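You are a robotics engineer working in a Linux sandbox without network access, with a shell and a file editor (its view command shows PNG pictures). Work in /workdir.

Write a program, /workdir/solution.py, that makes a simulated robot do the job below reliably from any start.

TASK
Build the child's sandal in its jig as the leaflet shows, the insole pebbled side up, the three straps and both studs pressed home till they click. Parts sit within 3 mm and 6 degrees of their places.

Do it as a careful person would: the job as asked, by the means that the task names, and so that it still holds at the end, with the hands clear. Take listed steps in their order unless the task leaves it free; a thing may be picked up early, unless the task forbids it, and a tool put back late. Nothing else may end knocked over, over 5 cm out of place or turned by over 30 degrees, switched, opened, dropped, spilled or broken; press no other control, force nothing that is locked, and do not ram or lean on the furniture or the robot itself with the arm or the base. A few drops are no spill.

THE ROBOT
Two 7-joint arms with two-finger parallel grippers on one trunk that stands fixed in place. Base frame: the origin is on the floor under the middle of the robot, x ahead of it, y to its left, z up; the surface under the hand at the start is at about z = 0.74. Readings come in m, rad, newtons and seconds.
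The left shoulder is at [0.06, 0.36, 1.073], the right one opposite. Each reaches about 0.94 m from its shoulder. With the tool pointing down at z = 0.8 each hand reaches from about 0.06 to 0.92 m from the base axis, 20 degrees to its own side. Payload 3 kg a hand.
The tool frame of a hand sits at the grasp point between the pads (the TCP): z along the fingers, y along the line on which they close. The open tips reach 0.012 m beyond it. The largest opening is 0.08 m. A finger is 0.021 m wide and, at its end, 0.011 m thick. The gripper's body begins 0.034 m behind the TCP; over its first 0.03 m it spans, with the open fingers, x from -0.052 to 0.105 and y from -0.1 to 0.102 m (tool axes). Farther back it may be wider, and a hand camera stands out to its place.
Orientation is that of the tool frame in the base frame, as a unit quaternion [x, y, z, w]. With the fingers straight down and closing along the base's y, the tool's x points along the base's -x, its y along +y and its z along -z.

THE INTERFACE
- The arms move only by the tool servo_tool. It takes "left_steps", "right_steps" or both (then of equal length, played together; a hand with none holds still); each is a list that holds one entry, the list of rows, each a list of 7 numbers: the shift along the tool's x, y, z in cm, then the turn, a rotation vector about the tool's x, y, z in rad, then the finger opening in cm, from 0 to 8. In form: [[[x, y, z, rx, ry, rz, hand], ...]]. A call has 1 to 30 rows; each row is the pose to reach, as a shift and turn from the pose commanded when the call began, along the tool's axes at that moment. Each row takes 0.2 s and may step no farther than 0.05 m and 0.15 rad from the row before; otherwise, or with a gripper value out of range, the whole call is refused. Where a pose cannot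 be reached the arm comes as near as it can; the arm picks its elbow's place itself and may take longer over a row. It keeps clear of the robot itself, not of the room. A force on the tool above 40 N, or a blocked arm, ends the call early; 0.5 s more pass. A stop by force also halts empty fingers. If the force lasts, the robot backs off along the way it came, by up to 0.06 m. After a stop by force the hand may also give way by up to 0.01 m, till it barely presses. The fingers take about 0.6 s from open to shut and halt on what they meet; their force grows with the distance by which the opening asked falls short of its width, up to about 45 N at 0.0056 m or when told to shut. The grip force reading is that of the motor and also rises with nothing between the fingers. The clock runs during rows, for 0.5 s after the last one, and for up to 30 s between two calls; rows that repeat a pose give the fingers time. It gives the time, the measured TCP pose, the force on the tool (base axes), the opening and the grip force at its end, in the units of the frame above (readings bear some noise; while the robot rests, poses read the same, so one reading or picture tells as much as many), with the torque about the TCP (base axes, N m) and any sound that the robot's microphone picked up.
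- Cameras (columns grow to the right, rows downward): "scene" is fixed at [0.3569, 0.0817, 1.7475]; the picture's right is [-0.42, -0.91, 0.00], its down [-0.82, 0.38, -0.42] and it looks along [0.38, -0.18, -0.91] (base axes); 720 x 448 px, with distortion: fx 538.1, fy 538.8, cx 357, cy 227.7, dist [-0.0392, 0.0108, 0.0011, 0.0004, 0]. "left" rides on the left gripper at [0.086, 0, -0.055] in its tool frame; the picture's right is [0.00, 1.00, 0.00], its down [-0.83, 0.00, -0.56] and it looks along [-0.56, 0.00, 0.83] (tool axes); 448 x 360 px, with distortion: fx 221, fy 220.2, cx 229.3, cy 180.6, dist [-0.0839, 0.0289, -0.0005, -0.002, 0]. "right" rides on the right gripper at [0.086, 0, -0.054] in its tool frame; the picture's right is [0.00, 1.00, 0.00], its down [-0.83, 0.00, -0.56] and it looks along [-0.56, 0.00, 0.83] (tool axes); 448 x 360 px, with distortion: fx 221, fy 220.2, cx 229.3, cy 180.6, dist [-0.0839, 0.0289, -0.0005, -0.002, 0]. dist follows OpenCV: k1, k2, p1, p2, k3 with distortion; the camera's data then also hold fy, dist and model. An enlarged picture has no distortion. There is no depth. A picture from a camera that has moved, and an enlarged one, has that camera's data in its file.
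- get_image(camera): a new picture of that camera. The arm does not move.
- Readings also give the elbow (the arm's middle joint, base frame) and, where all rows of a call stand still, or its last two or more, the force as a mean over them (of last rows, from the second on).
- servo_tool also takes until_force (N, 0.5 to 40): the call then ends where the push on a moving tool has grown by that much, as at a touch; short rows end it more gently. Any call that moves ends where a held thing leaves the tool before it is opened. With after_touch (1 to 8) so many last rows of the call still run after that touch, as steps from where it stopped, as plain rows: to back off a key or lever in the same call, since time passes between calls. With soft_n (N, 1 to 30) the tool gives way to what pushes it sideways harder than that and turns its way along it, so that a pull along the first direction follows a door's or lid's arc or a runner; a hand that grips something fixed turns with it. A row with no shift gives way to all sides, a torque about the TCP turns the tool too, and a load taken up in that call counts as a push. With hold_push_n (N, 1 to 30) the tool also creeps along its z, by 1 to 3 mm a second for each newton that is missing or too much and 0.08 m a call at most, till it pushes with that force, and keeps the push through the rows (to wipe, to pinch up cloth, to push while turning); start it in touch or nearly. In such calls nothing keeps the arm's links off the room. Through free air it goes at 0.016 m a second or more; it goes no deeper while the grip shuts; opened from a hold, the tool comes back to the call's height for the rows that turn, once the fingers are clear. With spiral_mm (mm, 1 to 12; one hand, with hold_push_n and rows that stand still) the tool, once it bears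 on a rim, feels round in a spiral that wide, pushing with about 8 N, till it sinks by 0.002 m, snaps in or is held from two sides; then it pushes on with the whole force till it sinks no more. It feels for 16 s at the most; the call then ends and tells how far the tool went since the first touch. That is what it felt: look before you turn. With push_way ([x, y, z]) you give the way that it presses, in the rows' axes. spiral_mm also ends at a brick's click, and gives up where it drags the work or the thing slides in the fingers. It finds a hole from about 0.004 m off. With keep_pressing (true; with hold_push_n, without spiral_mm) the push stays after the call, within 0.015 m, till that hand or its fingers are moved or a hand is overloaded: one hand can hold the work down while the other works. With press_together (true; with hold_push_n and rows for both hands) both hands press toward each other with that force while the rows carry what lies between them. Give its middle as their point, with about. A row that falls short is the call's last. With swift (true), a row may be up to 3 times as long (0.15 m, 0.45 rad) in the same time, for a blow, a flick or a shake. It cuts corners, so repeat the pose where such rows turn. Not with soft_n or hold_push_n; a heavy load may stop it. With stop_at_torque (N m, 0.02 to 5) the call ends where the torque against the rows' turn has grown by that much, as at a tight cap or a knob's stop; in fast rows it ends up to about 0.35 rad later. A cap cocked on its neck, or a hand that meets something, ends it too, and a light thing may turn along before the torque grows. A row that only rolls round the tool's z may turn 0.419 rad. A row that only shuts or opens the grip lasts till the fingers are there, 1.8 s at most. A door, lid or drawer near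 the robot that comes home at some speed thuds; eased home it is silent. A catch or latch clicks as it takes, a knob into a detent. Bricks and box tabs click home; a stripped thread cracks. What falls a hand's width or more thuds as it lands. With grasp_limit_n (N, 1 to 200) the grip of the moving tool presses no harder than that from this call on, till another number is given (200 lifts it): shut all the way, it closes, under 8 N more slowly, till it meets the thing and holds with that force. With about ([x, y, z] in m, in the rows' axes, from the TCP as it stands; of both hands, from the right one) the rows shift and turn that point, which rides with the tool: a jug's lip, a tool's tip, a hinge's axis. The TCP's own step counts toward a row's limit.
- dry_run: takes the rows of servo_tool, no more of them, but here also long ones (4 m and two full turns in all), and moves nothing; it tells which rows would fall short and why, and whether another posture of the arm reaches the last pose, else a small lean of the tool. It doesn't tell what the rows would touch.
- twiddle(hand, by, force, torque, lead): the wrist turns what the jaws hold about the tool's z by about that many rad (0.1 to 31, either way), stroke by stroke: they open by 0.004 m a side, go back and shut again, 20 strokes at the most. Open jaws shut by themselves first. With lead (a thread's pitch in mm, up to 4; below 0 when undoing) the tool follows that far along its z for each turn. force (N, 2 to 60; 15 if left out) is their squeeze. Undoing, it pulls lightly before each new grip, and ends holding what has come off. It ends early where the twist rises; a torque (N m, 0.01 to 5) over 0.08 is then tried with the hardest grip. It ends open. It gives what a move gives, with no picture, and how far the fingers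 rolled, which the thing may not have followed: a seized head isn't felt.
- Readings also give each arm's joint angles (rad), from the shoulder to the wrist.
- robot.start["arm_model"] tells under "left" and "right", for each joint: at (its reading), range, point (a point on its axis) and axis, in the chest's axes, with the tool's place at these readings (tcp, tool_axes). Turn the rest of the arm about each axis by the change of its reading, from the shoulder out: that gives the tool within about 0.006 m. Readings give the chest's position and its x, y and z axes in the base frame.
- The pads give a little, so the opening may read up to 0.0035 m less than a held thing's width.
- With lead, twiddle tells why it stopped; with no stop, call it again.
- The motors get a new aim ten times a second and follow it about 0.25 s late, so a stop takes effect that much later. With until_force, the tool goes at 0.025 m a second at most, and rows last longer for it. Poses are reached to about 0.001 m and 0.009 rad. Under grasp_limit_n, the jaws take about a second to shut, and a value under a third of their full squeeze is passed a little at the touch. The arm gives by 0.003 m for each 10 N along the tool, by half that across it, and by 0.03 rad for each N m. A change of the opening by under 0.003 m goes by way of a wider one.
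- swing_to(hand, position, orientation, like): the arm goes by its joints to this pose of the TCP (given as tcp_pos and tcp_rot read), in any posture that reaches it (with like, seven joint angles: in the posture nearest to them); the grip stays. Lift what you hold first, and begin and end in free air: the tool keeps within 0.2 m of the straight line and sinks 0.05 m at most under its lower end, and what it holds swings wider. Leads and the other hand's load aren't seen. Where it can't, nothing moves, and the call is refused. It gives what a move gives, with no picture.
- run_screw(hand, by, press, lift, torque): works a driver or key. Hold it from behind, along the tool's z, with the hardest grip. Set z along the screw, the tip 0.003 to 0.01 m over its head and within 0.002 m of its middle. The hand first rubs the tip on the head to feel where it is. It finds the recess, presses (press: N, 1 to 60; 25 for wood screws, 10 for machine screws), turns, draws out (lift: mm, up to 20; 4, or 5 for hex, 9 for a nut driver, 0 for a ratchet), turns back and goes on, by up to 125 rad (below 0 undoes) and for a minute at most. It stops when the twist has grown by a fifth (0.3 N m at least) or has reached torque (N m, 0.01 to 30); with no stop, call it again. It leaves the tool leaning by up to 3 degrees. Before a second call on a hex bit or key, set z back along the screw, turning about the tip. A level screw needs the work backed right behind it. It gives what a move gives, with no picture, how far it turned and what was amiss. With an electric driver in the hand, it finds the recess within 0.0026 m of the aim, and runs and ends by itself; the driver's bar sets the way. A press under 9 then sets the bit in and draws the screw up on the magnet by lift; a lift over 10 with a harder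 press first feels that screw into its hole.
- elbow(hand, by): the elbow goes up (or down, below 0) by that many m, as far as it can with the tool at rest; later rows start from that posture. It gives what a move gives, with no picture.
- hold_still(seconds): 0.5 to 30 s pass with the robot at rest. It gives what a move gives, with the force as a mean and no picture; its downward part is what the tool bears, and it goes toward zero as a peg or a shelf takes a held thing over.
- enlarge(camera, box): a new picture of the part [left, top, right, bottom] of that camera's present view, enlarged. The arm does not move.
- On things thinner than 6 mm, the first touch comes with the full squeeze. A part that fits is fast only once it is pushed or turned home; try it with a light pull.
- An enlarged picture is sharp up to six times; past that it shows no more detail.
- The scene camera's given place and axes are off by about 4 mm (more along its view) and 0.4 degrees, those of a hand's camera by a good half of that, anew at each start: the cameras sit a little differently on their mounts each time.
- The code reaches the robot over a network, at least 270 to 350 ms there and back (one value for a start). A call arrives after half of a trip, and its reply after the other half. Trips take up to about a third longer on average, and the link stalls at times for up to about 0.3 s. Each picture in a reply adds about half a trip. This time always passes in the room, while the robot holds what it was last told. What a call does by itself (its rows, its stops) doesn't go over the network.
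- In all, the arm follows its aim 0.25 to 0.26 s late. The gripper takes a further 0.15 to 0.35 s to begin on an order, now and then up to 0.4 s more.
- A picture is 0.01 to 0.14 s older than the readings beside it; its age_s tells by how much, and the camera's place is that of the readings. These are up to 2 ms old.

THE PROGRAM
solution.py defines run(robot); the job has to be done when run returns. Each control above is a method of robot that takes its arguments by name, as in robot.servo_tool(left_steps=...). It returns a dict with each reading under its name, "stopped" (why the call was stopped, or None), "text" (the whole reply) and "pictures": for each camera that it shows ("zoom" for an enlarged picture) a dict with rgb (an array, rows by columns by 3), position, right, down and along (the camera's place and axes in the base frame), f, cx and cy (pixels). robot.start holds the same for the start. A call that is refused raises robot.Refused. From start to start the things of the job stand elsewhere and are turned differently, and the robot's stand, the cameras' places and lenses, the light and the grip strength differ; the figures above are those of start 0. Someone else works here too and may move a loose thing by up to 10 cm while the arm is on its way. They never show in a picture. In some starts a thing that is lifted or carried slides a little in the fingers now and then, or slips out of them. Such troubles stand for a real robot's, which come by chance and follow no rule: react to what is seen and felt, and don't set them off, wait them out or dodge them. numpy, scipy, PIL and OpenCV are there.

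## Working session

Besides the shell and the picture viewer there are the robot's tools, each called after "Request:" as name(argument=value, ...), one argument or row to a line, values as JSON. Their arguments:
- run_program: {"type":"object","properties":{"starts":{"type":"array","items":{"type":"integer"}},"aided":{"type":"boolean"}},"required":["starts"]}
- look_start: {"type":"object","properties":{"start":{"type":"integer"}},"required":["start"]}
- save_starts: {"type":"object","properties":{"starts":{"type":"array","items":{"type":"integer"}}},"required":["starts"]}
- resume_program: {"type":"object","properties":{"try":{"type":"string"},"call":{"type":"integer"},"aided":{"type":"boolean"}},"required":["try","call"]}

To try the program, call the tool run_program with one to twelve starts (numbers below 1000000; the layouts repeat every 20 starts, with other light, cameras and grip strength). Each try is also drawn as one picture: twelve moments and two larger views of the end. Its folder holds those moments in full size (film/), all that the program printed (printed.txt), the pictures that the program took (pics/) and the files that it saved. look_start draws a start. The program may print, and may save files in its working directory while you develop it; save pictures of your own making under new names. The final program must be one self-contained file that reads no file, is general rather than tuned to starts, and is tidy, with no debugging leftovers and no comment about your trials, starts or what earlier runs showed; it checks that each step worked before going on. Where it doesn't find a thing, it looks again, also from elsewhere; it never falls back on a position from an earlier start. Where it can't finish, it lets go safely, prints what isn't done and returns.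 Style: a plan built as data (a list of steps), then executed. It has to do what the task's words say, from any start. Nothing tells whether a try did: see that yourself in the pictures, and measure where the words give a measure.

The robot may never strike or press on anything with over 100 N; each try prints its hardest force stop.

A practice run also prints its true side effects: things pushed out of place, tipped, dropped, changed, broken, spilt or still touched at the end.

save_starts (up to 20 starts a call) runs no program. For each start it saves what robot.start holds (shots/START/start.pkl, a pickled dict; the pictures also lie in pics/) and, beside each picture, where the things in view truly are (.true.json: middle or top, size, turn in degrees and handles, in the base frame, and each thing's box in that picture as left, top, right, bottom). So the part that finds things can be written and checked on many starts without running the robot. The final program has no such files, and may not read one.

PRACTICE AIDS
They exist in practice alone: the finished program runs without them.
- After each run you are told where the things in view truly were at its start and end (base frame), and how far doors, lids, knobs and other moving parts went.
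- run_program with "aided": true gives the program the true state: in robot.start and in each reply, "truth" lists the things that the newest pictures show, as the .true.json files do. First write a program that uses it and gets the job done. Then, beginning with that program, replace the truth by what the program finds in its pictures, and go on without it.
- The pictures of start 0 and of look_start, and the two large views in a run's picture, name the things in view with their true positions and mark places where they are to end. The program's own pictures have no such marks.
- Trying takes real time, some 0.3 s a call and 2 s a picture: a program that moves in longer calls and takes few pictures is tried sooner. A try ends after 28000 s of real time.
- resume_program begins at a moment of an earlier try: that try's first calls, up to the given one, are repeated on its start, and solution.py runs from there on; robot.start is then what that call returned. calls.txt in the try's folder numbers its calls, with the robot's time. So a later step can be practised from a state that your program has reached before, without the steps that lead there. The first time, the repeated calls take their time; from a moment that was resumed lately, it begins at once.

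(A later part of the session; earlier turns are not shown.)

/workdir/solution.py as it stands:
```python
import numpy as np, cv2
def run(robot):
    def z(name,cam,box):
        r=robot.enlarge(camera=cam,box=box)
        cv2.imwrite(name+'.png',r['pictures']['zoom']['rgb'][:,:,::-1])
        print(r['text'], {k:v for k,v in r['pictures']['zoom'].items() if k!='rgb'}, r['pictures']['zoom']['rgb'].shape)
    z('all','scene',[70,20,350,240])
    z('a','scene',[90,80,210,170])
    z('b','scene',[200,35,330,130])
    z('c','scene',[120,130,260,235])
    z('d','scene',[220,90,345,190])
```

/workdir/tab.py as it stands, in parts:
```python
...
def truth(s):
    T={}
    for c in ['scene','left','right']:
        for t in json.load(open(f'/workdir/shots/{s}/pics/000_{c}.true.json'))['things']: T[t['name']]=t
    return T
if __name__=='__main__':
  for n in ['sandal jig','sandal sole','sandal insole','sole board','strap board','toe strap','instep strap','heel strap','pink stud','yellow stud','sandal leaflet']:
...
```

Request:
run_program(
  starts=[0],
  aided=true,
)

```text
start 0: the program ran to its end; ended at 3 s after 5 calls; force stops 0; side effects: none; picture: runs/002_start0/film.png
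truly, at the start (base frame, m): sandal jig middle [0.765, 0.015, 0.751], turned -90.0 degrees; sandal sole middle [0.703, 0.195, 0.769], turned -76.0 degrees; heel ring middle [0.66, -0.295, 0.76], turned -90.0 degrees; heel core middle [0.65, -0.235, 0.76], turned -90.0 degrees; shank middle [0.74, -0.295, 0.76], turned -90.0 degrees; ball cushion middle [0.817, -0.29, 0.76], turned -90.0 degrees; sandal insole middle [0.761, 0.314, 0.762], turned -85.0 degrees; toe strap middle [0.692, -0.181, 0.774], turned -99.0 degrees; instep strap middle [0.883, -0.276, 0.782], turned 115.0 degrees; heel strap middle [0.637, -0.368, 0.752], turned -105.0 degrees; pink stud middle [0.937, -0.291, 0.746], turned -13.0 degrees; yellow stud middle [0.74, -0.135, 0.754], turned 86.0 degrees; strap board middle [0.765, -0.205, 0.766], turned -90.0 degrees; yellow duster middle [0.751, -0.574, 0.754]; sole board middle [0.766, 0.25, 0.749], turned -85.0 degrees
truly, at the end (base frame, m): sandal jig middle [0.765, 0.015, 0.751], turned -90.0 degrees; sandal sole middle [0.703, 0.195, 0.769], turned -76.0 degrees; heel ring middle [0.66, -0.295, 0.76], turned -90.0 degrees; heel core middle [0.65, -0.235, 0.76], turned -90.0 degrees; shank middle [0.74, -0.295, 0.76], turned -90.0 degrees; ball cushion middle [0.817, -0.29, 0.76], turned -90.0 degrees; sandal insole middle [0.761, 0.314, 0.762], turned -85.0 degrees; toe strap middle [0.692, -0.181, 0.774], turned -99.0 degrees; instep strap middle [0.883, -0.276, 0.782], turned 115.0 degrees; heel strap middle [0.637, -0.368, 0.752], turned -105.0 degrees; pink stud middle [0.937, -0.291, 0.746], turned -13.0 degrees; yellow stud middle [0.74, -0.135, 0.754], turned 86.0 degrees; strap board middle [0.765, -0.205, 0.766], turned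 -90.0 degrees; yellow duster middle [0.751, -0.574, 0.754]; sole board middle [0.766, 0.25, 0.749], turned -85.0 degrees
2.01 times; it has an f, cx and cy of its own {'position': array([0.3569, 0.0817, 1.7475]), 'right': array([-0.4174, -0.9087,  0.    ]), 'down': array([-0.8248,  0.3788, -0.4197]), 'along': array([ 0.3814, -0.1752, -0.9076]), 'f': 1083.3, 'cx': 660.8, 'cy': 425.2, 'age_s': 0.025} (450, 720, 3)
4.91 times; it has an f, cx and cy of its own {'position': array([0.3569, 0.0817, 1.7475]), 'right': array([-0.4174, -0.9087,  0.    ]), 'down': array([-0.8248,  0.3788, -0.4197]), 'along': array([ 0.3814, -0.1752, -0.9076]), 'f': 2640.5, 'cx': 1385.7, 'cy': 733.9, 'age_s': 0.027} (450, 720, 3)
4.66 times; it has an f, cx and cy of its own {'position': array([0.3569, 0.0817, 1.7475]), 'right': array([-0.4174, -0.9087,  0.    ]), 'down': array([-0.8248,  0.3788, -0.4197]), 'along': array([ 0.3814, -0.1752, -0.9076]), 'f': 2507.7, 'cx': 792.1, 'cy': 905.4, 'age_s': 0.022} (450, 720, 3)
4.25 times; it has an f, cx and cy of its own {'position': array([0.3569, 0.0817, 1.7475]), 'right': array([-0.4174, -0.9087,  0.    ]), 'down': array([-0.8248,  0.3788, -0.4197]), 'along': array([ 0.3814, -0.1752, -0.9076]), 'f': 2285.7, 'cx': 1074.4, 'cy': 419.0, 'age_s': 0.034} (450, 720, 3)
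4.47 times; it has an f, cx and cy of its own {'position': array([0.3569, 0.0817, 1.7475]), 'right': array([-0.4174, -0.9087,  0.    ]), 'down': array([-0.8248,  0.3788, -0.4197]), 'along': array([ 0.3814, -0.1752, -0.9076]), 'f': 2405.5, 'cx': 694.8, 'cy': 618.4, 'age_s': 0.022} (450, 720, 3)
```

```bash
cd /workdir; ls -R runs/002_start0; cat runs/002_start0/calls.txt; cd runs/002_start0; python3 -c "
import cv2,numpy as np
i=[cv2.imread(n+'.png') for n in 'abcd']
cv2.imwrite('/workdir/pics/leaf.png',np.vstack([np.hstack(i[:2]),np.hstack(i[2:])]))"
```

```text
runs/002_start0:
a.png
all.png
b.png
c.png
calls.txt
d.png
film
film.png
pics
printed.txt
solution.py

runs/002_start0/film:
00_0s.png
01_0s.png
02_0s.png
03_0s.png
04_0s.png
05_0s.png
06_3s.png
07_3s.png
08_3s.png
09_3s.png
10_3s.png
11_3s.png

runs/002_start0/pics:
000_left.json
000_left.png
000_right.json
000_right.png
000_scene.json
000_scene.png
001_zoom.json
001_zoom.png
002_zoom.json
002_zoom.png
003_zoom.json
003_zoom.png
004_zoom.json
004_zoom.png
005_zoom.json
005_zoom.png
1 0.2 s enlarge
2 0.8 s enlarge
3 1.4 s enlarge
4 2.0 s enlarge
5 2.6 s enlarge
```

View /workdir/pics/leaf.png

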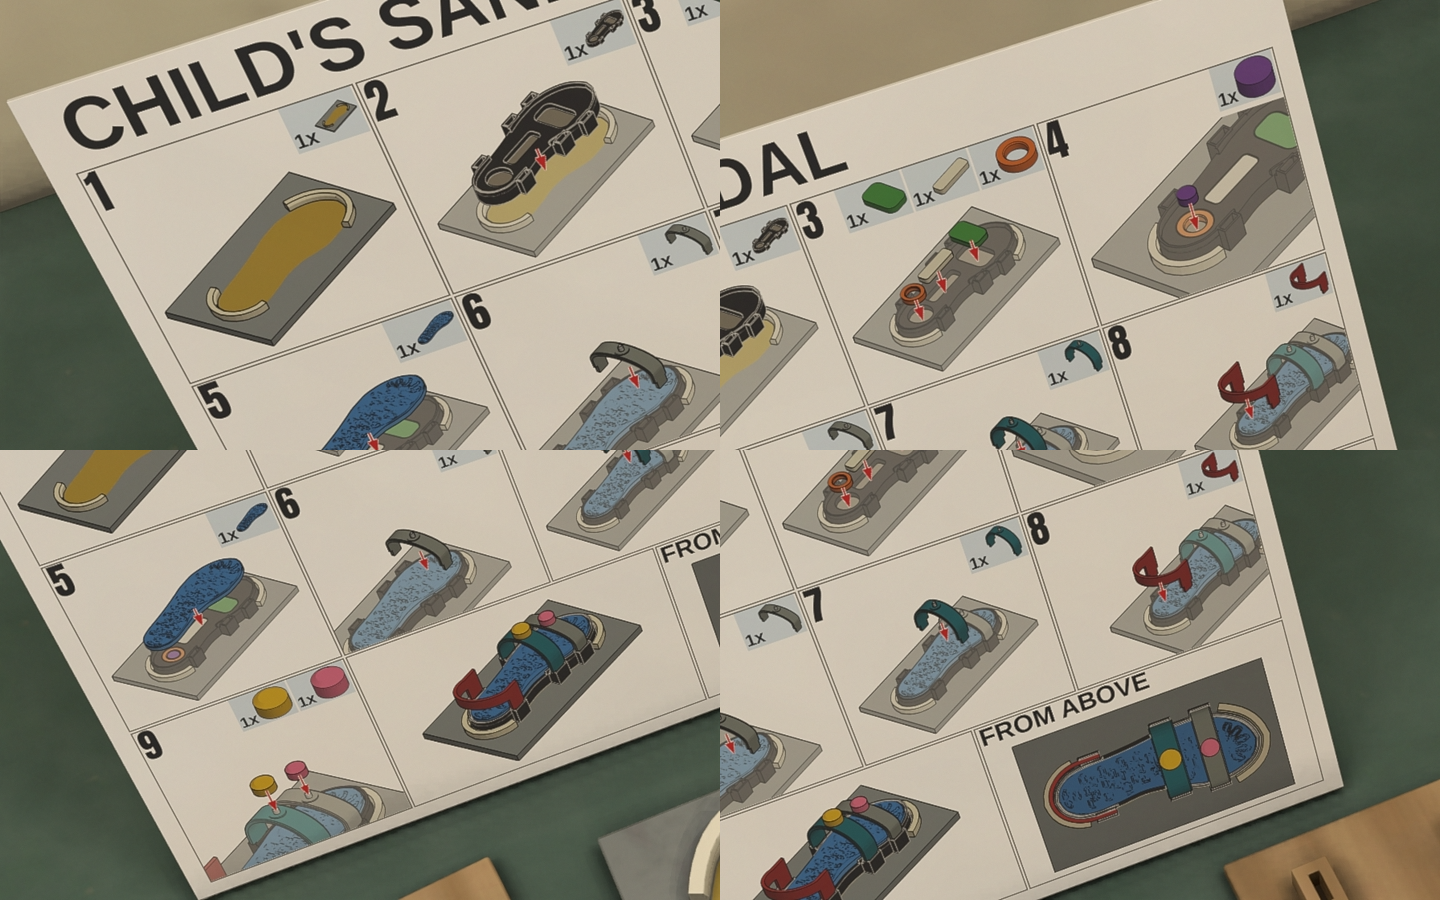

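View /workdir/runs/002_start0/film.png

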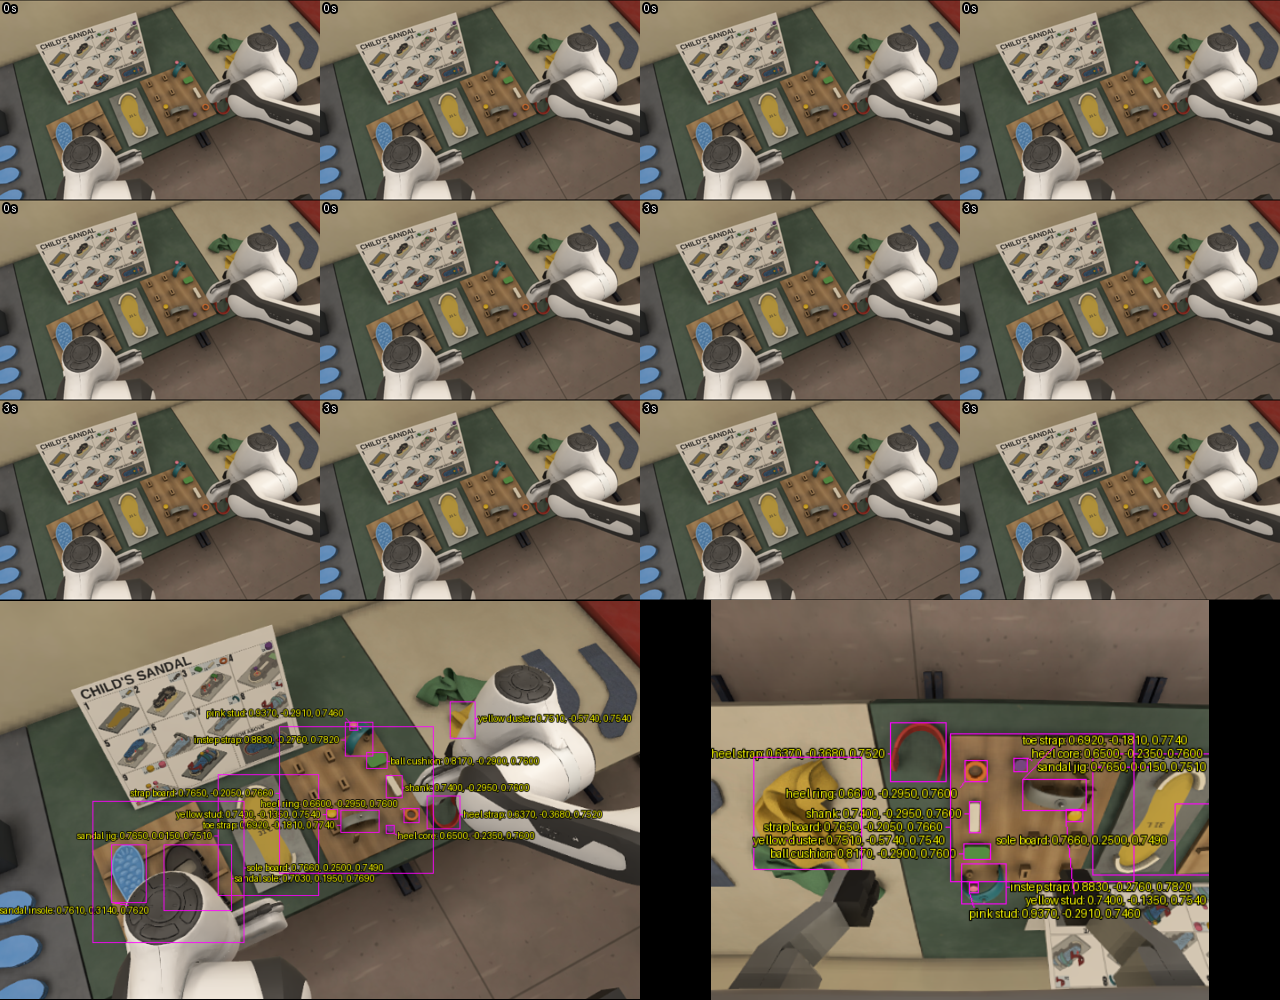

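```bash
mkdir -p /workdir/dev; cd /workdir; cat > dev/lib0.py <<'E'
import numpy as np, cv2, pickle
from scipy.spatial.transform import Rotation as Rot
def rv(v): return Rot.from_rotvec(v).as_matrix()
def rz(a): return rv([0,0,a])
DOWN=np.diag([-1.,1,-1])
def down(yaw,pitch=0.): return rz(np.radians(yaw))@DOWN@rv([0,np.radians(pitch),0])
CAMP=np.array([.086,0,-.055]); CAMA=np.array([-.5612,0,.8277])
class Bot:
    def __init__(s,robot):
        s.r=robot; s.last=robot.start; s.n=0; s.truth={}; s.note(robot.start); s.open={h:robot.start[h+'_opening']*100 for h in('left','right')}
    def note(s,r):
        if 'left_tcp_pos' in r or 'right_tcp_pos' in r: s.last={**s.last,**r}
        for t in r.get('truth',[]) or []:
            if isinstance(t,dict): s.truth[t['name']]=t
        return r
    def pose(s,h): return np.array(s.last[h+'_tcp_pos']),Rot.from_quat(s.last[h+'_tcp_rot']).as_matrix()
    def move(s,h,p,R=None,op=None,step=.04,astep=.14,hold=1,**kw):
        for _ in range(4):
            p0,R0=s.pose(h)
            if R is None: R=R0
            if op is not None: s.open[h]=op
            d=R0.T@(np.array(p)-p0); w=Rot.from_matrix(R0.T@R).as_rotvec()
            n=int(max(1,np.ceil(np.linalg.norm(d)/step),np.ceil(np.linalg.norm(w)/astep)))
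            m=min(n,30-hold)
            rows=[[*(d*100*k/n),*(w*k/n),min(8,s.open[h])] for k in range(1,m+1)]
            rows+= [rows[-1]]*hold
            r=s.note(s.r.servo_tool(**{h+'_steps':[[list(map(float,x)) for x in rows]]},**kw))
            if m==n or r['stopped']: break
        return r
    def look(s,h,target,dist,yaw,pitch=0.):
        R=down(yaw,pitch); p=np.array(target)-R@(CAMP+CAMA*dist)
        return s.move(h,p,R)
    def save(s,name,pic):
        cv2.imwrite(name+'.png',pic['rgb'][:,:,::-1]); pickle.dump({**pic,'state':{k:v for k,v in s.last.items() if k not in('pictures','text')}},open(name+'.pkl','wb'))
    def zoom(s,name,h,target,rad):
        p,R=s.pose(h); c=R.T@(np.array(target)-p)-CAMP
        z=c@CAMA; x=c[1]; y=c@np.array([-.8277,0,-.5612])
        u=229.3+221*x/z; v=180.6+221*y/z; r=221*rad/z
        r=max(r,30)
        box=[int(max(0,u-r*1.244)),int(max(0,v-r)),int(min(448,u+r*1.244)),int(min(360,v+r))]
        o=s.note(s.r.enlarge(camera=h,box=box)); s.save(name,o['pictures']['zoom']); return o
E
cat > dev/e1.py <<'E'
def run(robot):
    b=Bot(robot); T=b.truth
    print(T.keys())
    r=b.move('right',[.5,-.35,1.0],down(0))
    print(r['text'],r['pictures'].keys())
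    so=np.array(T['sandal sole']['centre'])
    r=b.look('left',so,.25,0,-33)
    print(r['text'])
    o=b.zoom('sole_top','left',so,.12); print(o['text'],o['pictures']['zoom']['rgb'].shape)
    for k,dx in enumerate([-.07,0,.07]): b.zoom(f'sole_top{k}','left',so+[dx,0,0],.048)
    r=b.look('left',so,.22,-80,10)
    print(r['text'])
    for k,dx in enumerate([-.07,0,.07]): b.zoom(f'sole_side{k}','left',so+[dx,0,0],.04)
    b.move('left',[.5,.35,1.0],down(0))
    for n,yaw in (('heel strap',20),('toe strap',0),('instep strap',0),('pink stud',0),('heel ring',0)):
        c=np.array(T[n]['centre'])
        b.look('right',c,.26,yaw,0)
        b.zoom(n.replace(' ','_'),'right',c,.05 if 'strap' in n else .02)
E
cat dev/lib0.py dev/e1.py > solution.py
```

```text
(no output)
```

Request:
run_program(
  starts=[2],
  aided=true,
)

```text
start 2: the program ran to its end; ended at 28 s after 21 calls; force stops 0; side effects: none; picture: runs/003_start2/film.png
truly, at the start (base frame, m): sandal jig middle [0.665, 0.015, 0.751], turned -90.0 degrees; sandal sole middle [0.702, 0.18, 0.769], turned -86.0 degrees; heel ring middle [0.56, -0.295, 0.76], turned -90.0 degrees; heel core middle [0.55, -0.235, 0.76], turned -90.0 degrees; shank middle [0.64, -0.295, 0.76], turned -90.0 degrees; ball cushion middle [0.717, -0.29, 0.76], turned -90.0 degrees; sandal insole middle [0.693, 0.304, 0.762], turned -86.0 degrees; toe strap middle [0.492, -0.248, 0.766], turned -93.0 degrees; instep strap middle [0.629, -0.388, 0.774], turned -15.0 degrees; heel strap middle [0.586, -0.155, 0.779], turned -90.0 degrees; pink stud middle [0.707, -0.228, 0.754], turned -151.0 degrees; yellow stud middle [0.788, -0.362, 0.746], turned 105.0 degrees; strap board middle [0.665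, -0.205, 0.766], turned -90.0 degrees; sole board middle [0.698, 0.24, 0.749], turned -86.0 degrees; yellow duster middle [0.651, -0.574, 0.754]
truly, at the end (base frame, m): sandal jig middle [0.665, 0.015, 0.751], turned -90.0 degrees; sandal sole middle [0.702, 0.18, 0.769], turned -86.0 degrees; heel ring middle [0.56, -0.295, 0.76], turned -90.0 degrees; heel core middle [0.55, -0.235, 0.76], turned -90.0 degrees; shank middle [0.64, -0.295, 0.76], turned -90.0 degrees; ball cushion middle [0.717, -0.29, 0.76], turned -90.0 degrees; sandal insole middle [0.693, 0.304, 0.762], turned -86.0 degrees; toe strap middle [0.492, -0.248, 0.766], turned -93.0 degrees; instep strap middle [0.629, -0.388, 0.774], turned -15.0 degrees; heel strap middle [0.586, -0.155, 0.779], turned -90.0 degrees; pink stud middle [0.707, -0.228, 0.754], turned -151.0 degrees; yellow stud middle [0.788, -0.362, 0.746], turned 105.0 degrees; strap board middle [0.665, -0.205, 0.766], turned -90.0 degrees; sole board middle [0.698, 0.24, 0.749], turned -86.0 degrees; yellow duster middle [0.651, -0.574, 0.754]; yellow-banded insole pair middle [0.544, 0.62, 0.749], turned -177.0 degrees
 stud', 'yellow stud', 'strap board', 'sole board', 'yellow duster'])
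clock: 1.6
left_tcp_pos: [0.5106, 0.1518, 1.0469]
left_tcp_rot: [0.0, 1.0, 0.0, 0.0]
left_ft_force: [0.3, -0.7, 0.8]
left_wrist_torque: [0.0, 0.0, 0.01]
left_opening: 0.08
left_grasp_force: 0.0
left_joint angles: [0.34, -0.126, 0.091, 2.279, 0.014, 0.988, 0.422]
left_elbow: [0.0989, 0.3389, 1.3937]
right_tcp_pos: [0.4996, -0.3496, 0.9999]
right_tcp_rot: [-0.001, 1.0, 0.0, 0.0]
right_ft_force: [-0.5, 0.7, 0.1]
right_wrist_torque: [-0.02, 0.03, 0.01]
right_opening: 0.08
right_grasp_force: 0.0
right_joint angles: [0.01, -0.227, 0.012, 2.52, 0.005, 0.848, 0.019]
right_elbow: [0.0689, -0.357, 1.3988]
right joints allow a turn about the tool's z of: [2.094, -3.84]
chest position: [0.0, -0.0002, 1.073]
chest axes: [[1.0, -0.0001, 0.0], [0.0001, 1.0, 0.0], [0.0, 0.0, 1.0]] dict_keys([])
clock: 4.0
left_tcp_pos: [0.5734, 0.1803, 0.8667]
left_tcp_rot: [-0.002, 0.958, 0.0, 0.286]
left_ft_force: [-0.3, -0.5, 1.0]
left_wrist_torque: [0.0, -0.02, 0.01]
left_opening: 0.08
left_grasp_force: 0.0
left_joint angles: [0.552, 0.335, -0.333, 2.274, -1.822, 0.04, 2.082]
left_elbow: [0.2271, 0.2895, 1.3437]
right_tcp_pos: [0.4995, -0.3497, 1.0]
right_tcp_rot: [0.0, 1.0, 0.0, 0.0]
right_ft_force: [-0.1, 0.4, 0.6]
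right_wrist_torque: [0.03, -0.01, 0.0]
right_opening: 0.08
right_grasp_force: 0.1
right_joint angles: [0.01, -0.227, 0.012, 2.52, 0.003, 0.848, 0.019]
right_elbow: [0.0689, -0.357, 1.3988]
left joints allow a turn about the tool's z of: [6.283, 0.0]
chest position: [-0.0001, -0.0002, 1.073]
chest axes: [[1.0, 0.0, 0.0001], [0.0, 1.0, 0.0], [-0.0001, 0.0, 1.0]]
1.61 times; it has an f, cx and cy of its own (358, 448, 3)
clock: 9.7
left_tcp_pos: [0.6992, 0.194, 0.9008]
left_tcp_rot: [0.643, 0.761, 0.054, -0.069]
left_ft_force: [-0.6, 0.3, -0.1]
left_wrist_torque: [-0.01, -0.01, 0.0]
left_opening: 0.08
left_grasp_force: 0.0
left_joint angles: [-0.171, 0.656, 0.552, 1.662, -0.553, 1.065, -0.794]
left_elbow: [0.3122, 0.36, 1.2839]
right_tcp_pos: [0.4995, -0.3497, 1.0001]
right_tcp_rot: [0.0, 1.0, 0.0, 0.0]
right_ft_force: [-1.0, 0.0, 0.5]
right_wrist_torque: [-0.04, -0.02, -0.01]
right_opening: 0.08
right_grasp_force: 0.1
right_joint angles: [0.01, -0.227, 0.012, 2.52, 0.003, 0.848, 0.019]
right_elbow: [0.0689, -0.357, 1.3988]
left joints allow a turn about the tool's z of: [3.142, -3.142]
chest position: [-0.0001, -0.0002, 1.073]
chest axes: [[1.0, -0.0001, 0.0001], [0.0001, 1.0, 0.0], [-0.0001, 0.0, 1.0]]
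```

```bash
cd /workdir; cat > mont.py <<'E'
import sys,cv2,numpy as np,glob
def mont(files,out,cols=3,scale=1.0,gamma=1.0,label=True):
    ims=[]
    for f in files:
        im=cv2.imread(f) if isinstance(f,str) else f
        if gamma!=1: im=(255*(im/255.)**gamma).astype(np.uint8)
        if scale!=1: im=cv2.resize(im,None,fx=scale,fy=scale,interpolation=cv2.INTER_AREA if scale<1 else cv2.INTER_CUBIC)
        im=im.copy()
        if label and isinstance(f,str): cv2.putText(im,f.split('/')[-1][:-4],(3,12),0,.4,(0,255,255),1)
        ims.append(im)
    H=max(i.shape[0] for i in ims);W=max(i.shape[1] for i in ims)
    rows=-(-len(ims)//cols); o=np.zeros((rows*H,cols*W,3),np.uint8)
    for k,i in enumerate(ims): o[k//cols*H:k//cols*H+i.shape[0],k%cols*W:k%cols*W+i.shape[1]]=i
    cv2.imwrite(out,o)
if __name__=='__main__':
    mont(sys.argv[5:],sys.argv[1],int(sys.argv[2]),float(sys.argv[3]),float(sys.argv[4]))
E
d=runs/003_start2; python3 mont.py pics/m.png 3 1 0.7 $d/sole*.png $d/heel_strap.png $d/toe*.png $d/instep*.png $d/pink*.png $d/heel_ring.png
```

```text
(no output)
```

View /workdir/pics/m.png

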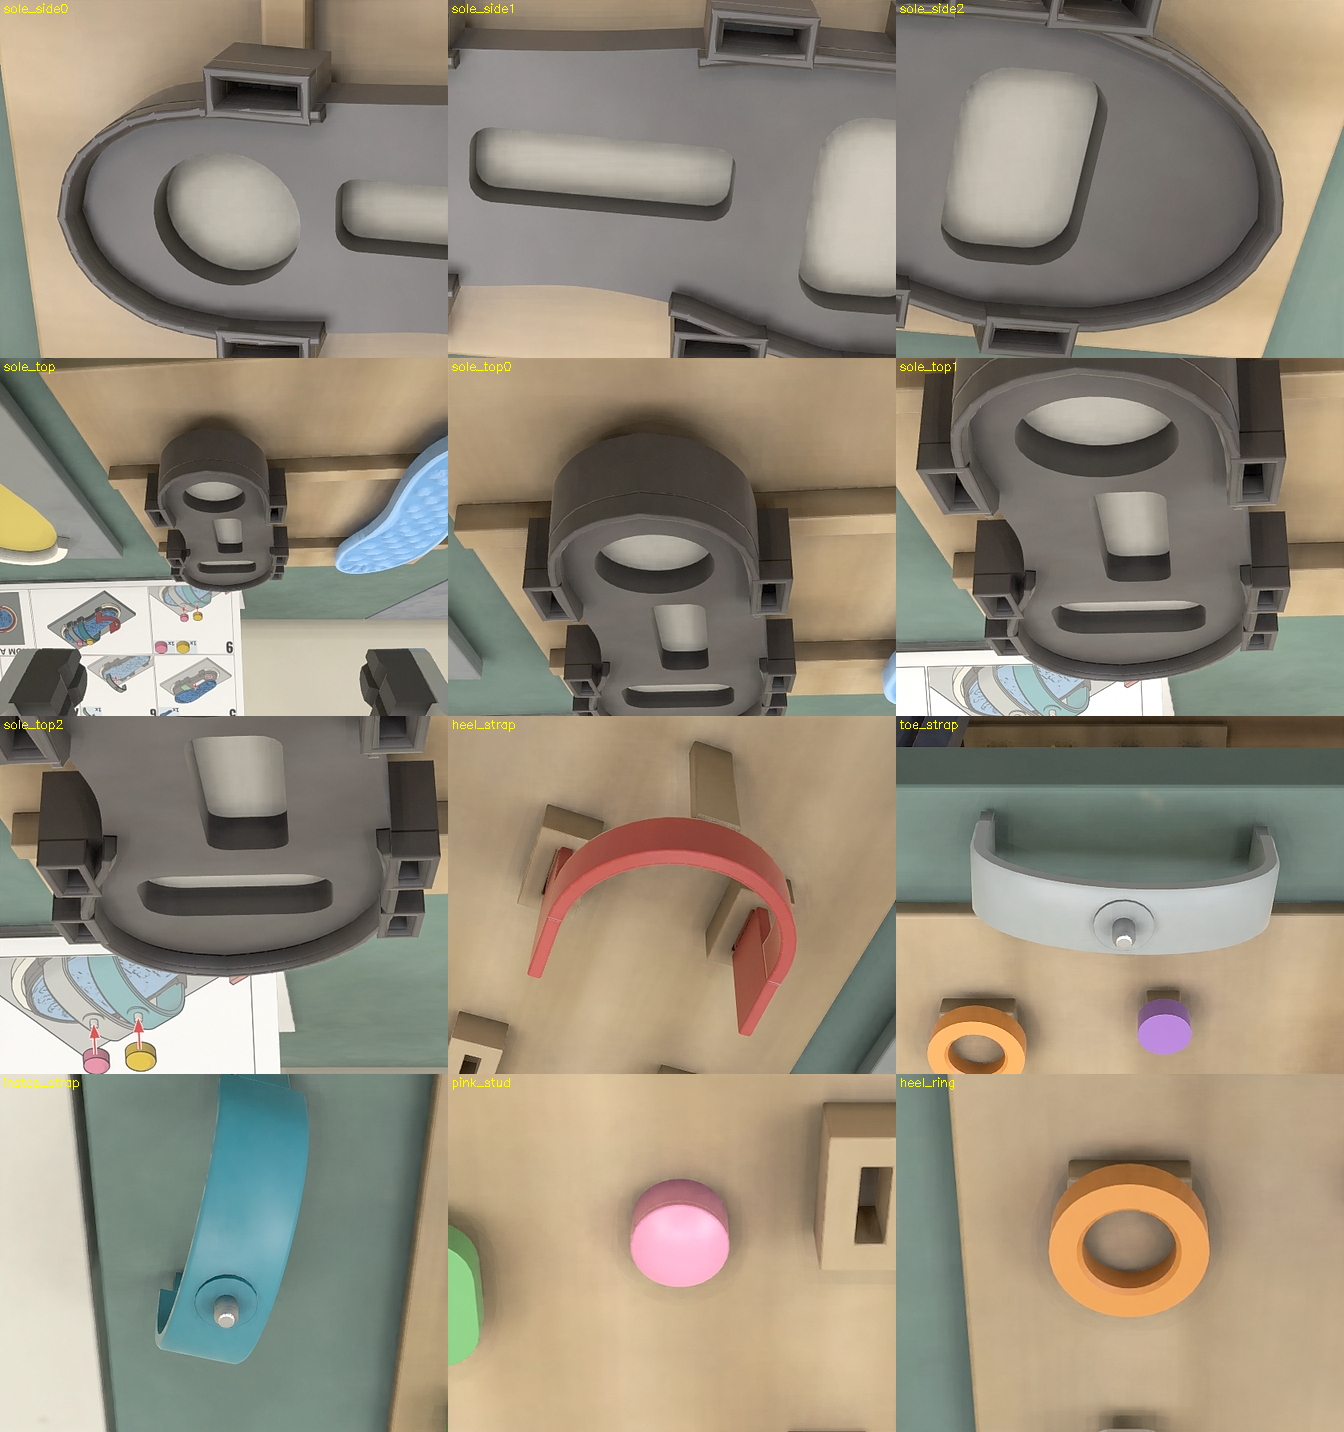

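```bash
cd /workdir; cat > dev/kin.py <<'E'
import numpy as np, pickle, glob
from scipy.spatial.transform import Rotation as Rot
d=pickle.load(open('shots/2/start.pkl','rb'))
def fk(m,q):
    R=np.eye(3);t=np.zeros(3)
    for i in range(7):
        Ri=Rot.from_rotvec(np.array(m['axis'][i])/np.linalg.norm(m['axis'][i])*(q[i]-m['at'][i])).as_matrix();p=np.array(m['point'][i])
        t=t+R@(p-Ri@p);R=R@Ri
    return R@m['tcp']+t+np.array(d['chest position']),R@np.array(m['tool_axes']).T
for f in sorted(glob.glob('runs/003_start2/*.pkl')):
    P=pickle.load(open(f,'rb'));s=P['state']
    for h in('left','right'):
        p,R=fk(d['arm_model'][h],s[h+'_joint angles'])
        print(f[-18:],h,np.round((p-s[h+'_tcp_pos'])*1000,1),np.round(Rot.from_matrix(R.T@Rot.from_quat(s[h+'_tcp_rot']).as_matrix()).as_rotvec(),4),end=' ')
    print()
m=d['arm_model']['right'];P=np.array(m['point']);print(np.linalg.norm(P[3]-P[0]),np.linalg.norm(P[4]-P[3]),P[4]-m['tcp'])
print(P[0] , {k:type(v) for k,v in s.items()})
print(pickle.load(open('runs/003_start2/sole_top.pkl','rb')).keys())
E
python3 dev/kin.py; cat runs/003_start2/calls.txt | head -30; ls runs/003_start2/pics | head -20; cat runs/003_start2/pics/002_zoom.json
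```

```text
art2/heel_ring.pkl left [-0.6 -0.6 -0.8] [ 0.0003 -0.0035 -0.0021] art2/heel_ring.pkl right [ 0.1 -0.5 -0.1] [-0.0003 -0.0002 -0.0002] 
rt2/heel_strap.pkl left [ 0.2 -0.7  0. ] [ 0.0006  0.0003 -0.0014] rt2/heel_strap.pkl right [-0.8 -0.1 -0.3] [ 0.0006  0.0002 -0.0003] 
2/instep_strap.pkl left [-0.2 -0.7 -0.7] [ 0.0005 -0.0015 -0.0021] 2/instep_strap.pkl right [-0.2  0.3  0. ] [-0.0011  0.0005  0.0005] 
art2/pink_stud.pkl left [-0.1 -0.8 -0.7] [ 0.0005 -0.0015 -0.0021] art2/pink_stud.pkl right [ 0.1  0.  -0.1] [-0.0003  0.0004  0.0015] 
rt2/sole_side0.pkl left [-0.6 -0.8 -0.4] [-0.0024  0.0007 -0.0019] rt2/sole_side0.pkl right [ 0.4 -0.9  0.4] [-0.0004  0.0005  0.0006] 
rt2/sole_side1.pkl left [-0.6 -0.8 -0.4] [-0.0024  0.0007 -0.0019] rt2/sole_side1.pkl right [ 0.4 -0.9  0.4] [-0.0004  0.0005  0.0006] 
rt2/sole_side2.pkl left [-0.6 -0.8 -0.4] [-0.0024  0.0007 -0.0019] rt2/sole_side2.pkl right [ 0.4 -0.9  0.4] [-0.0004  0.0005  0.0006] 
tart2/sole_top.pkl left [-0.3 -1.  -0.4] [ 0.0006 -0.0026 -0.0009] tart2/sole_top.pkl right [ 0.4 -0.9  0.5] [-0.0004  0.0005  0.0006] 
art2/sole_top0.pkl left [-0.3 -1.  -0.4] [ 0.0006 -0.0026 -0.0009] art2/sole_top0.pkl right [ 0.4 -0.9  0.5] [-0.0004  0.0005  0.0006] 
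art2/sole_top1.pkl left [-0.3 -1.  -0.4] [ 0.0006 -0.0026 -0.0009] art2/sole_top1.pkl right [ 0.4 -0.9  0.5] [-0.0004  0.0005  0.0006] 
art2/sole_top2.pkl left [-0.3 -1.  -0.4] [ 0.0006 -0.0026 -0.0009] art2/sole_top2.pkl right [ 0.4 -0.9  0.5] [-0.0004  0.0005  0.0006] 
art2/toe_strap.pkl left [-0.3 -0.7 -0.1] [ 0.0005 -0.0016 -0.0014] art2/toe_strap.pkl right [0.1 0.1 0.3] [0.0006 0.0017 0.0001] 
0.3266074861358815 0.39276137793831 [-0.086  -0.0185  0.207 ]
[ 0.06 -0.36  0.  ] {'stopped': <class 'NoneType'>, 'clock': <class 'float'>, 'left_tcp_pos': <class 'list'>, 'left_tcp_rot': <class 'list'>, 'left_ft_force': <class 'list'>, 'left_wrist_torque': <class 'list'>, 'left_opening': <class 'float'>, 'left_grasp_force': <class 'float'>, 'left_joint angles': <class 'list'>, 'left_elbow': <class 'list'>, 'right_tcp_pos': <class 'list'>, 'right_tcp_rot': <class 'list'>, 'right_ft_force': <class 'list'>, 'right_wrist_torque': <class 'list'>, 'right_opening': <class 'float'>, 'right_grasp_force': <class 'float'>, 'right_joint angles': <class 'list'>, 'right_elbow': <class 'list'>, 'chest position': <class 'list'>, 'chest axes': <class 'list'>, 'truth': <class 'list'>, 'arm_model': <class 'dict'>, "right joints allow a turn about the tool's z of": <class 'list'>, "left joints allow a turn about the tool's z of": <class 'list'>}
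dict_keys(['position', 'right', 'down', 'along', 'f', 'cx', 'cy', 'age_s', 'rgb', 'state'])
1 1.6 s servo_tool
2 4.0 s servo_tool
3 4.3 s enlarge
4 4.9 s enlarge
5 5.4 s enlarge
6 5.9 s enlarge
7 9.7 s servo_tool
8 10.1 s enlarge
9 10.6 s enlarge
10 11.2 s enlarge
11 14.6 s servo_tool
12 16.6 s servo_tool
13 17.0 s enlarge
14 19.0 s servo_tool
15 19.4 s enlarge
16 21.6 s servo_tool
17 22.0 s enlarge
18 24.2 s servo_tool
19 24.6 s enlarge
20 26.8 s servo_tool
21 27.1 s enlarge
000_left.json
000_left.png
000_right.json
000_right.png
000_scene.json
000_scene.png
003_zoom.json
003_zoom.png
004_zoom.json
004_zoom.png
005_zoom.json
005_zoom.png
007_zoom.json
007_zoom.png
009_zoom.json
009_zoom.png
010_zoom.json
010_zoom.png
011_zoom.json
011_zoom.pngcat: runs/003_start2/pics/002_zoom.json: No such file or directory
```

```bash
cd /workdir; cat >> dev/lib0.py <<'E'
def rodr(ax,a):
    K=np.cross(np.eye(3),ax); return np.eye(3)+np.sin(a)[...,None,None]*K+(1-np.cos(a))[...,None,None]*(K@K)
class Kin:
    def __init__(s,start,h):
        m=start['arm_model'][h]; s.at=np.array(m['at']); s.lim=np.array(m['range']); c=np.array(start['chest position'])
        s.pt=np.array(m['point'])+c; s.ax=np.array(m['axis']); s.ax/=np.linalg.norm(s.ax,axis=1)[:,None]
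        s.tcp=np.array(m['tcp'])+c; s.R=np.array(m['tool_axes']).T
    def fk(s,q):
        n=len(q);R=np.tile(np.eye(3),(n,1,1));t=np.zeros((n,3));A=[];P=[]
        for i in range(7):
            A.append(R@s.ax[i]);P.append(R@s.pt[i]+t)
            R=R@rodr(s.ax[i],q[:,i]-s.at[i]); t=P[-1]-R@s.pt[i]
        p=R@s.tcp+t;A=np.stack(A,2);P=np.stack(P,2)
        return p,R@s.R,np.concatenate([np.cross(A,p[:,:,None]-P,axis=1),A],1)
    def ik(s,p,R,q=None):
        p=np.atleast_2d(p);R=R.reshape(-1,3,3);n=len(p)
        q=np.tile(s.at if q is None else q,(n,1))
        for it in range(60):
            a,b,J=s.fk(q);e=np.hstack([p-a,.3*Rot.from_matrix(R@b.transpose(0,2,1)).as_rotvec()]);J[:,3:]*=.3
            dq=(J.transpose(0,2,1)@np.linalg.solve(J@J.transpose(0,2,1)+2e-4*np.eye(6),e[...,None]))[...,0]
            dq/=np.maximum(1,np.abs(dq).max(1)/.25)[:,None]
            q=np.clip(q+dq,s.lim[:,0]+.1,s.lim[:,1]-.1)
        return q,np.linalg.norm(e,axis=1)
def view(b,h,name,target,dist,yaw,pitch,zooms):
    R=down(yaw,pitch); p=np.array(target)-R@(CAMP+CAMA*dist)
    q,e=Kin(b.r.start,h).ik(p,R)
    if e[0]>.001 or p[2]<.85: print('skip',name,e,p); return
    try: b.note(b.r.swing_to(hand=h,position=p.tolist(),orientation=Rot.from_matrix(R).as_quat().tolist(),like=q[0].tolist()))
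    except b.r.Refused as x: print('refused',name,x); return
    b.note(b.r.hold_still(seconds=.5))
    for k,(t,r) in enumerate(zooms): b.zoom(f'{name}_{k}',h,t,r)
E
cat > dev/e2.py <<'E'
def run(robot):
    b=Bot(robot); T=b.truth
    C=lambda n:np.array(T[n]['centre'])
    b.move('right',[.45,-.40,1.0],down(0))
    so=C('sandal sole'); ins=C('sandal insole'); jig=C('sandal jig')
    for i,(yaw,pitch) in enumerate([(0,34),(-90,34),(60,30),(0,0),(-80,0),(60,0),(-130,10)]):
        view(b,'left',f'sole{i}',so,.26,yaw,pitch,[(so,.12)]+[(so+[dx,0,0],.05) for dx in(-.065,0,.065)])
    for i,(yaw,pitch) in enumerate([(0,34),(-90,34),(-80,0),(0,0)]):
        view(b,'left',f'ins{i}',ins,.26,yaw,pitch,[(ins,.11)]+[(ins+[dx,0,0],.055) for dx in(-.055,.055)])
    for i,(yaw,pitch) in enumerate([(0,34),(-80,0),(-30,0)]):
        view(b,'left',f'jigL{i}',jig,.28,yaw,pitch,[(jig,.14)]+[(jig+[dx,0,0],.06) for dx in(-.08,.08)])
    b.move('left',b.pose('left')[0]+[0,0,.1]); b.move('left',[.45,.40,1.0],down(0))
    for i,(yaw,pitch) in enumerate([(0,34),(90,34),(80,0),(0,0)]):
        view(b,'right',f'jigR{i}',jig,.28,yaw,pitch,[(jig,.14)]+[(jig+[dx,0,0],.06) for dx in(-.08,.08)])
    bd=C('strap board')
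    for i,(yaw,pitch) in enumerate([(0,34),(90,34),(-60,30),(80,0),(0,0),(-70,0),(130,10)]):
        view(b,'right',f'board{i}',bd+[0,-.04,0],.30,yaw,pitch,[(bd,.17)]+[(bd+[dx,dy,0],.08) for dx in(-.075,.075) for dy in (-.06,.06)]+[(C(n),.033) for n in('heel ring','heel core','shank','ball cushion')]+[(C(n),.055) for n in ('toe strap','instep strap','heel strap')])
E
cat dev/lib0.py dev/e2.py > solution.py
```

```text
(no output)
```

Request:
run_program(
  starts=[2],
  aided=true,
)

```text
start 2: the program ran to its end; ended at 170 s after 172 calls; force stops 0; side effects: none; picture: runs/004_start2/film.png
truly, at the start (base frame, m): sandal jig middle [0.665, 0.015, 0.751], turned -90.0 degrees; sandal sole middle [0.702, 0.18, 0.769], turned -86.0 degrees; heel ring middle [0.56, -0.295, 0.76], turned -90.0 degrees; heel core middle [0.55, -0.235, 0.76], turned -90.0 degrees; shank middle [0.64, -0.295, 0.76], turned -90.0 degrees; ball cushion middle [0.717, -0.29, 0.76], turned -90.0 degrees; sandal insole middle [0.693, 0.304, 0.762], turned -86.0 degrees; toe strap middle [0.492, -0.248, 0.766], turned -93.0 degrees; instep strap middle [0.629, -0.388, 0.774], turned -15.0 degrees; heel strap middle [0.586, -0.155, 0.779], turned -90.0 degrees; pink stud middle [0.707, -0.228, 0.754], turned -151.0 degrees; yellow stud middle [0.788, -0.362, 0.746], turned 105.0 degrees; strap board middle [0.665, -0.205, 0.766], turned -90.0 degrees; sole board middle [0.698, 0.24, 0.749], turned -86.0 degrees; yellow duster middle [0.651, -0.574, 0.754]
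truly, at the end (base frame, m): sandal jig middle [0.665, 0.015, 0.751], turned -90.0 degrees; sandal sole middle [0.702, 0.18, 0.769], turned -86.0 degrees; heel ring middle [0.56, -0.295, 0.76], turned -90.0 degrees; heel core middle [0.55, -0.235, 0.76], turned -90.0 degrees; shank middle [0.64, -0.295, 0.76], turned -90.0 degrees; ball cushion middle [0.717, -0.29, 0.76], turned -90.0 degrees; sandal insole middle [0.693, 0.304, 0.762], turned -86.0 degrees; toe strap middle [0.492, -0.248, 0.766], turned -93.0 degrees; instep strap middle [0.629, -0.388, 0.774], turned -15.0 degrees; heel strap middle [0.586, -0.155, 0.779], turned -90.0 degrees; pink stud middle [0.707, -0.228, 0.754], turned -151.0 degrees; yellow stud middle [0.788, -0.362, 0.746], turned 105.0 degrees; strap board middle [0.665, -0.205, 0.766], turned -90.0 degrees; yellow-banded insole pair middle [0.544, 0.62, 0.749], turned -177.0 degrees; yellow duster middle [0.651, -0.574, 0.754]; green-banded insole pair middle [0.638, 0.62, 0.749], turned 178.0 degrees
skip sole0 [0.0256049] [0.74191452 0.18       0.93531584]
skip ins0 [0.0018005] [0.73291452 0.304      0.92831584]
skip jigL0 [0.03857892] [0.70486628 0.015      0.93731611]
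skip jigR0 [0.0508224] [0.70486628 0.015      0.93731611]
skip jigR1 [0.00604764] [0.665      0.05486628 0.93731611]
```

```bash
cd /workdir; cat > dev/vw.py <<'E'
import numpy as np, cv2, pickle, glob, sys
sys.path.insert(0,'/workdir')
from mont import mont
from scipy.spatial.transform import Rotation as Rot
class V:
    def __init__(s,f,corr=None):
        P=pickle.load(open(f,'rb')) if isinstance(f,str) else f
        s.P=P; s.rgb=P['rgb']; s.f=P['f']; s.c=np.array([P['cx'],P['cy']]); s.p0=np.array(P['position'])
        s.R0=Rot.from_matrix(np.array([P['right'],P['down'],P['along']]).T).as_matrix(); s.set(np.zeros(6) if corr is None else corr)
    def set(s,c): s.p=s.p0+s.R0@c[:3]; s.R=s.R0@Rot.from_rotvec(c[3:]).as_matrix()
    def proj(s,X):
        c=(X-s.p)@s.R; return c[...,:2]/c[...,2:]*s.f+s.c
    def ray(s,uv):
        uv=np.asarray(uv,float); return np.concatenate([(uv-s.c)/s.f,np.ones(uv.shape[:-1]+(1,))],-1)@s.R.T
    def plane(s,o,ex,ey,w,h,res):
        x,y=np.meshgrid(np.arange(-w/2,w/2,res),np.arange(h/2,-h/2,-res))
        uv=s.proj(np.array(o)+x[...,None]*ex+y[...,None]*ey).astype(np.float32)
        return cv2.remap(s.rgb[:,:,::-1],uv[...,0],uv[...,1],cv2.INTER_CUBIC)
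E
d=runs/004_start2; python3 mont.py pics/m.png 3 1 0.8 $d/sole1_0.png $d/ins1_0.png $d/jigL1_0.png $d/jigR2_[012].png $d/board0_[0-4].png $d/board3_0.png
```

```text
(no output)
```

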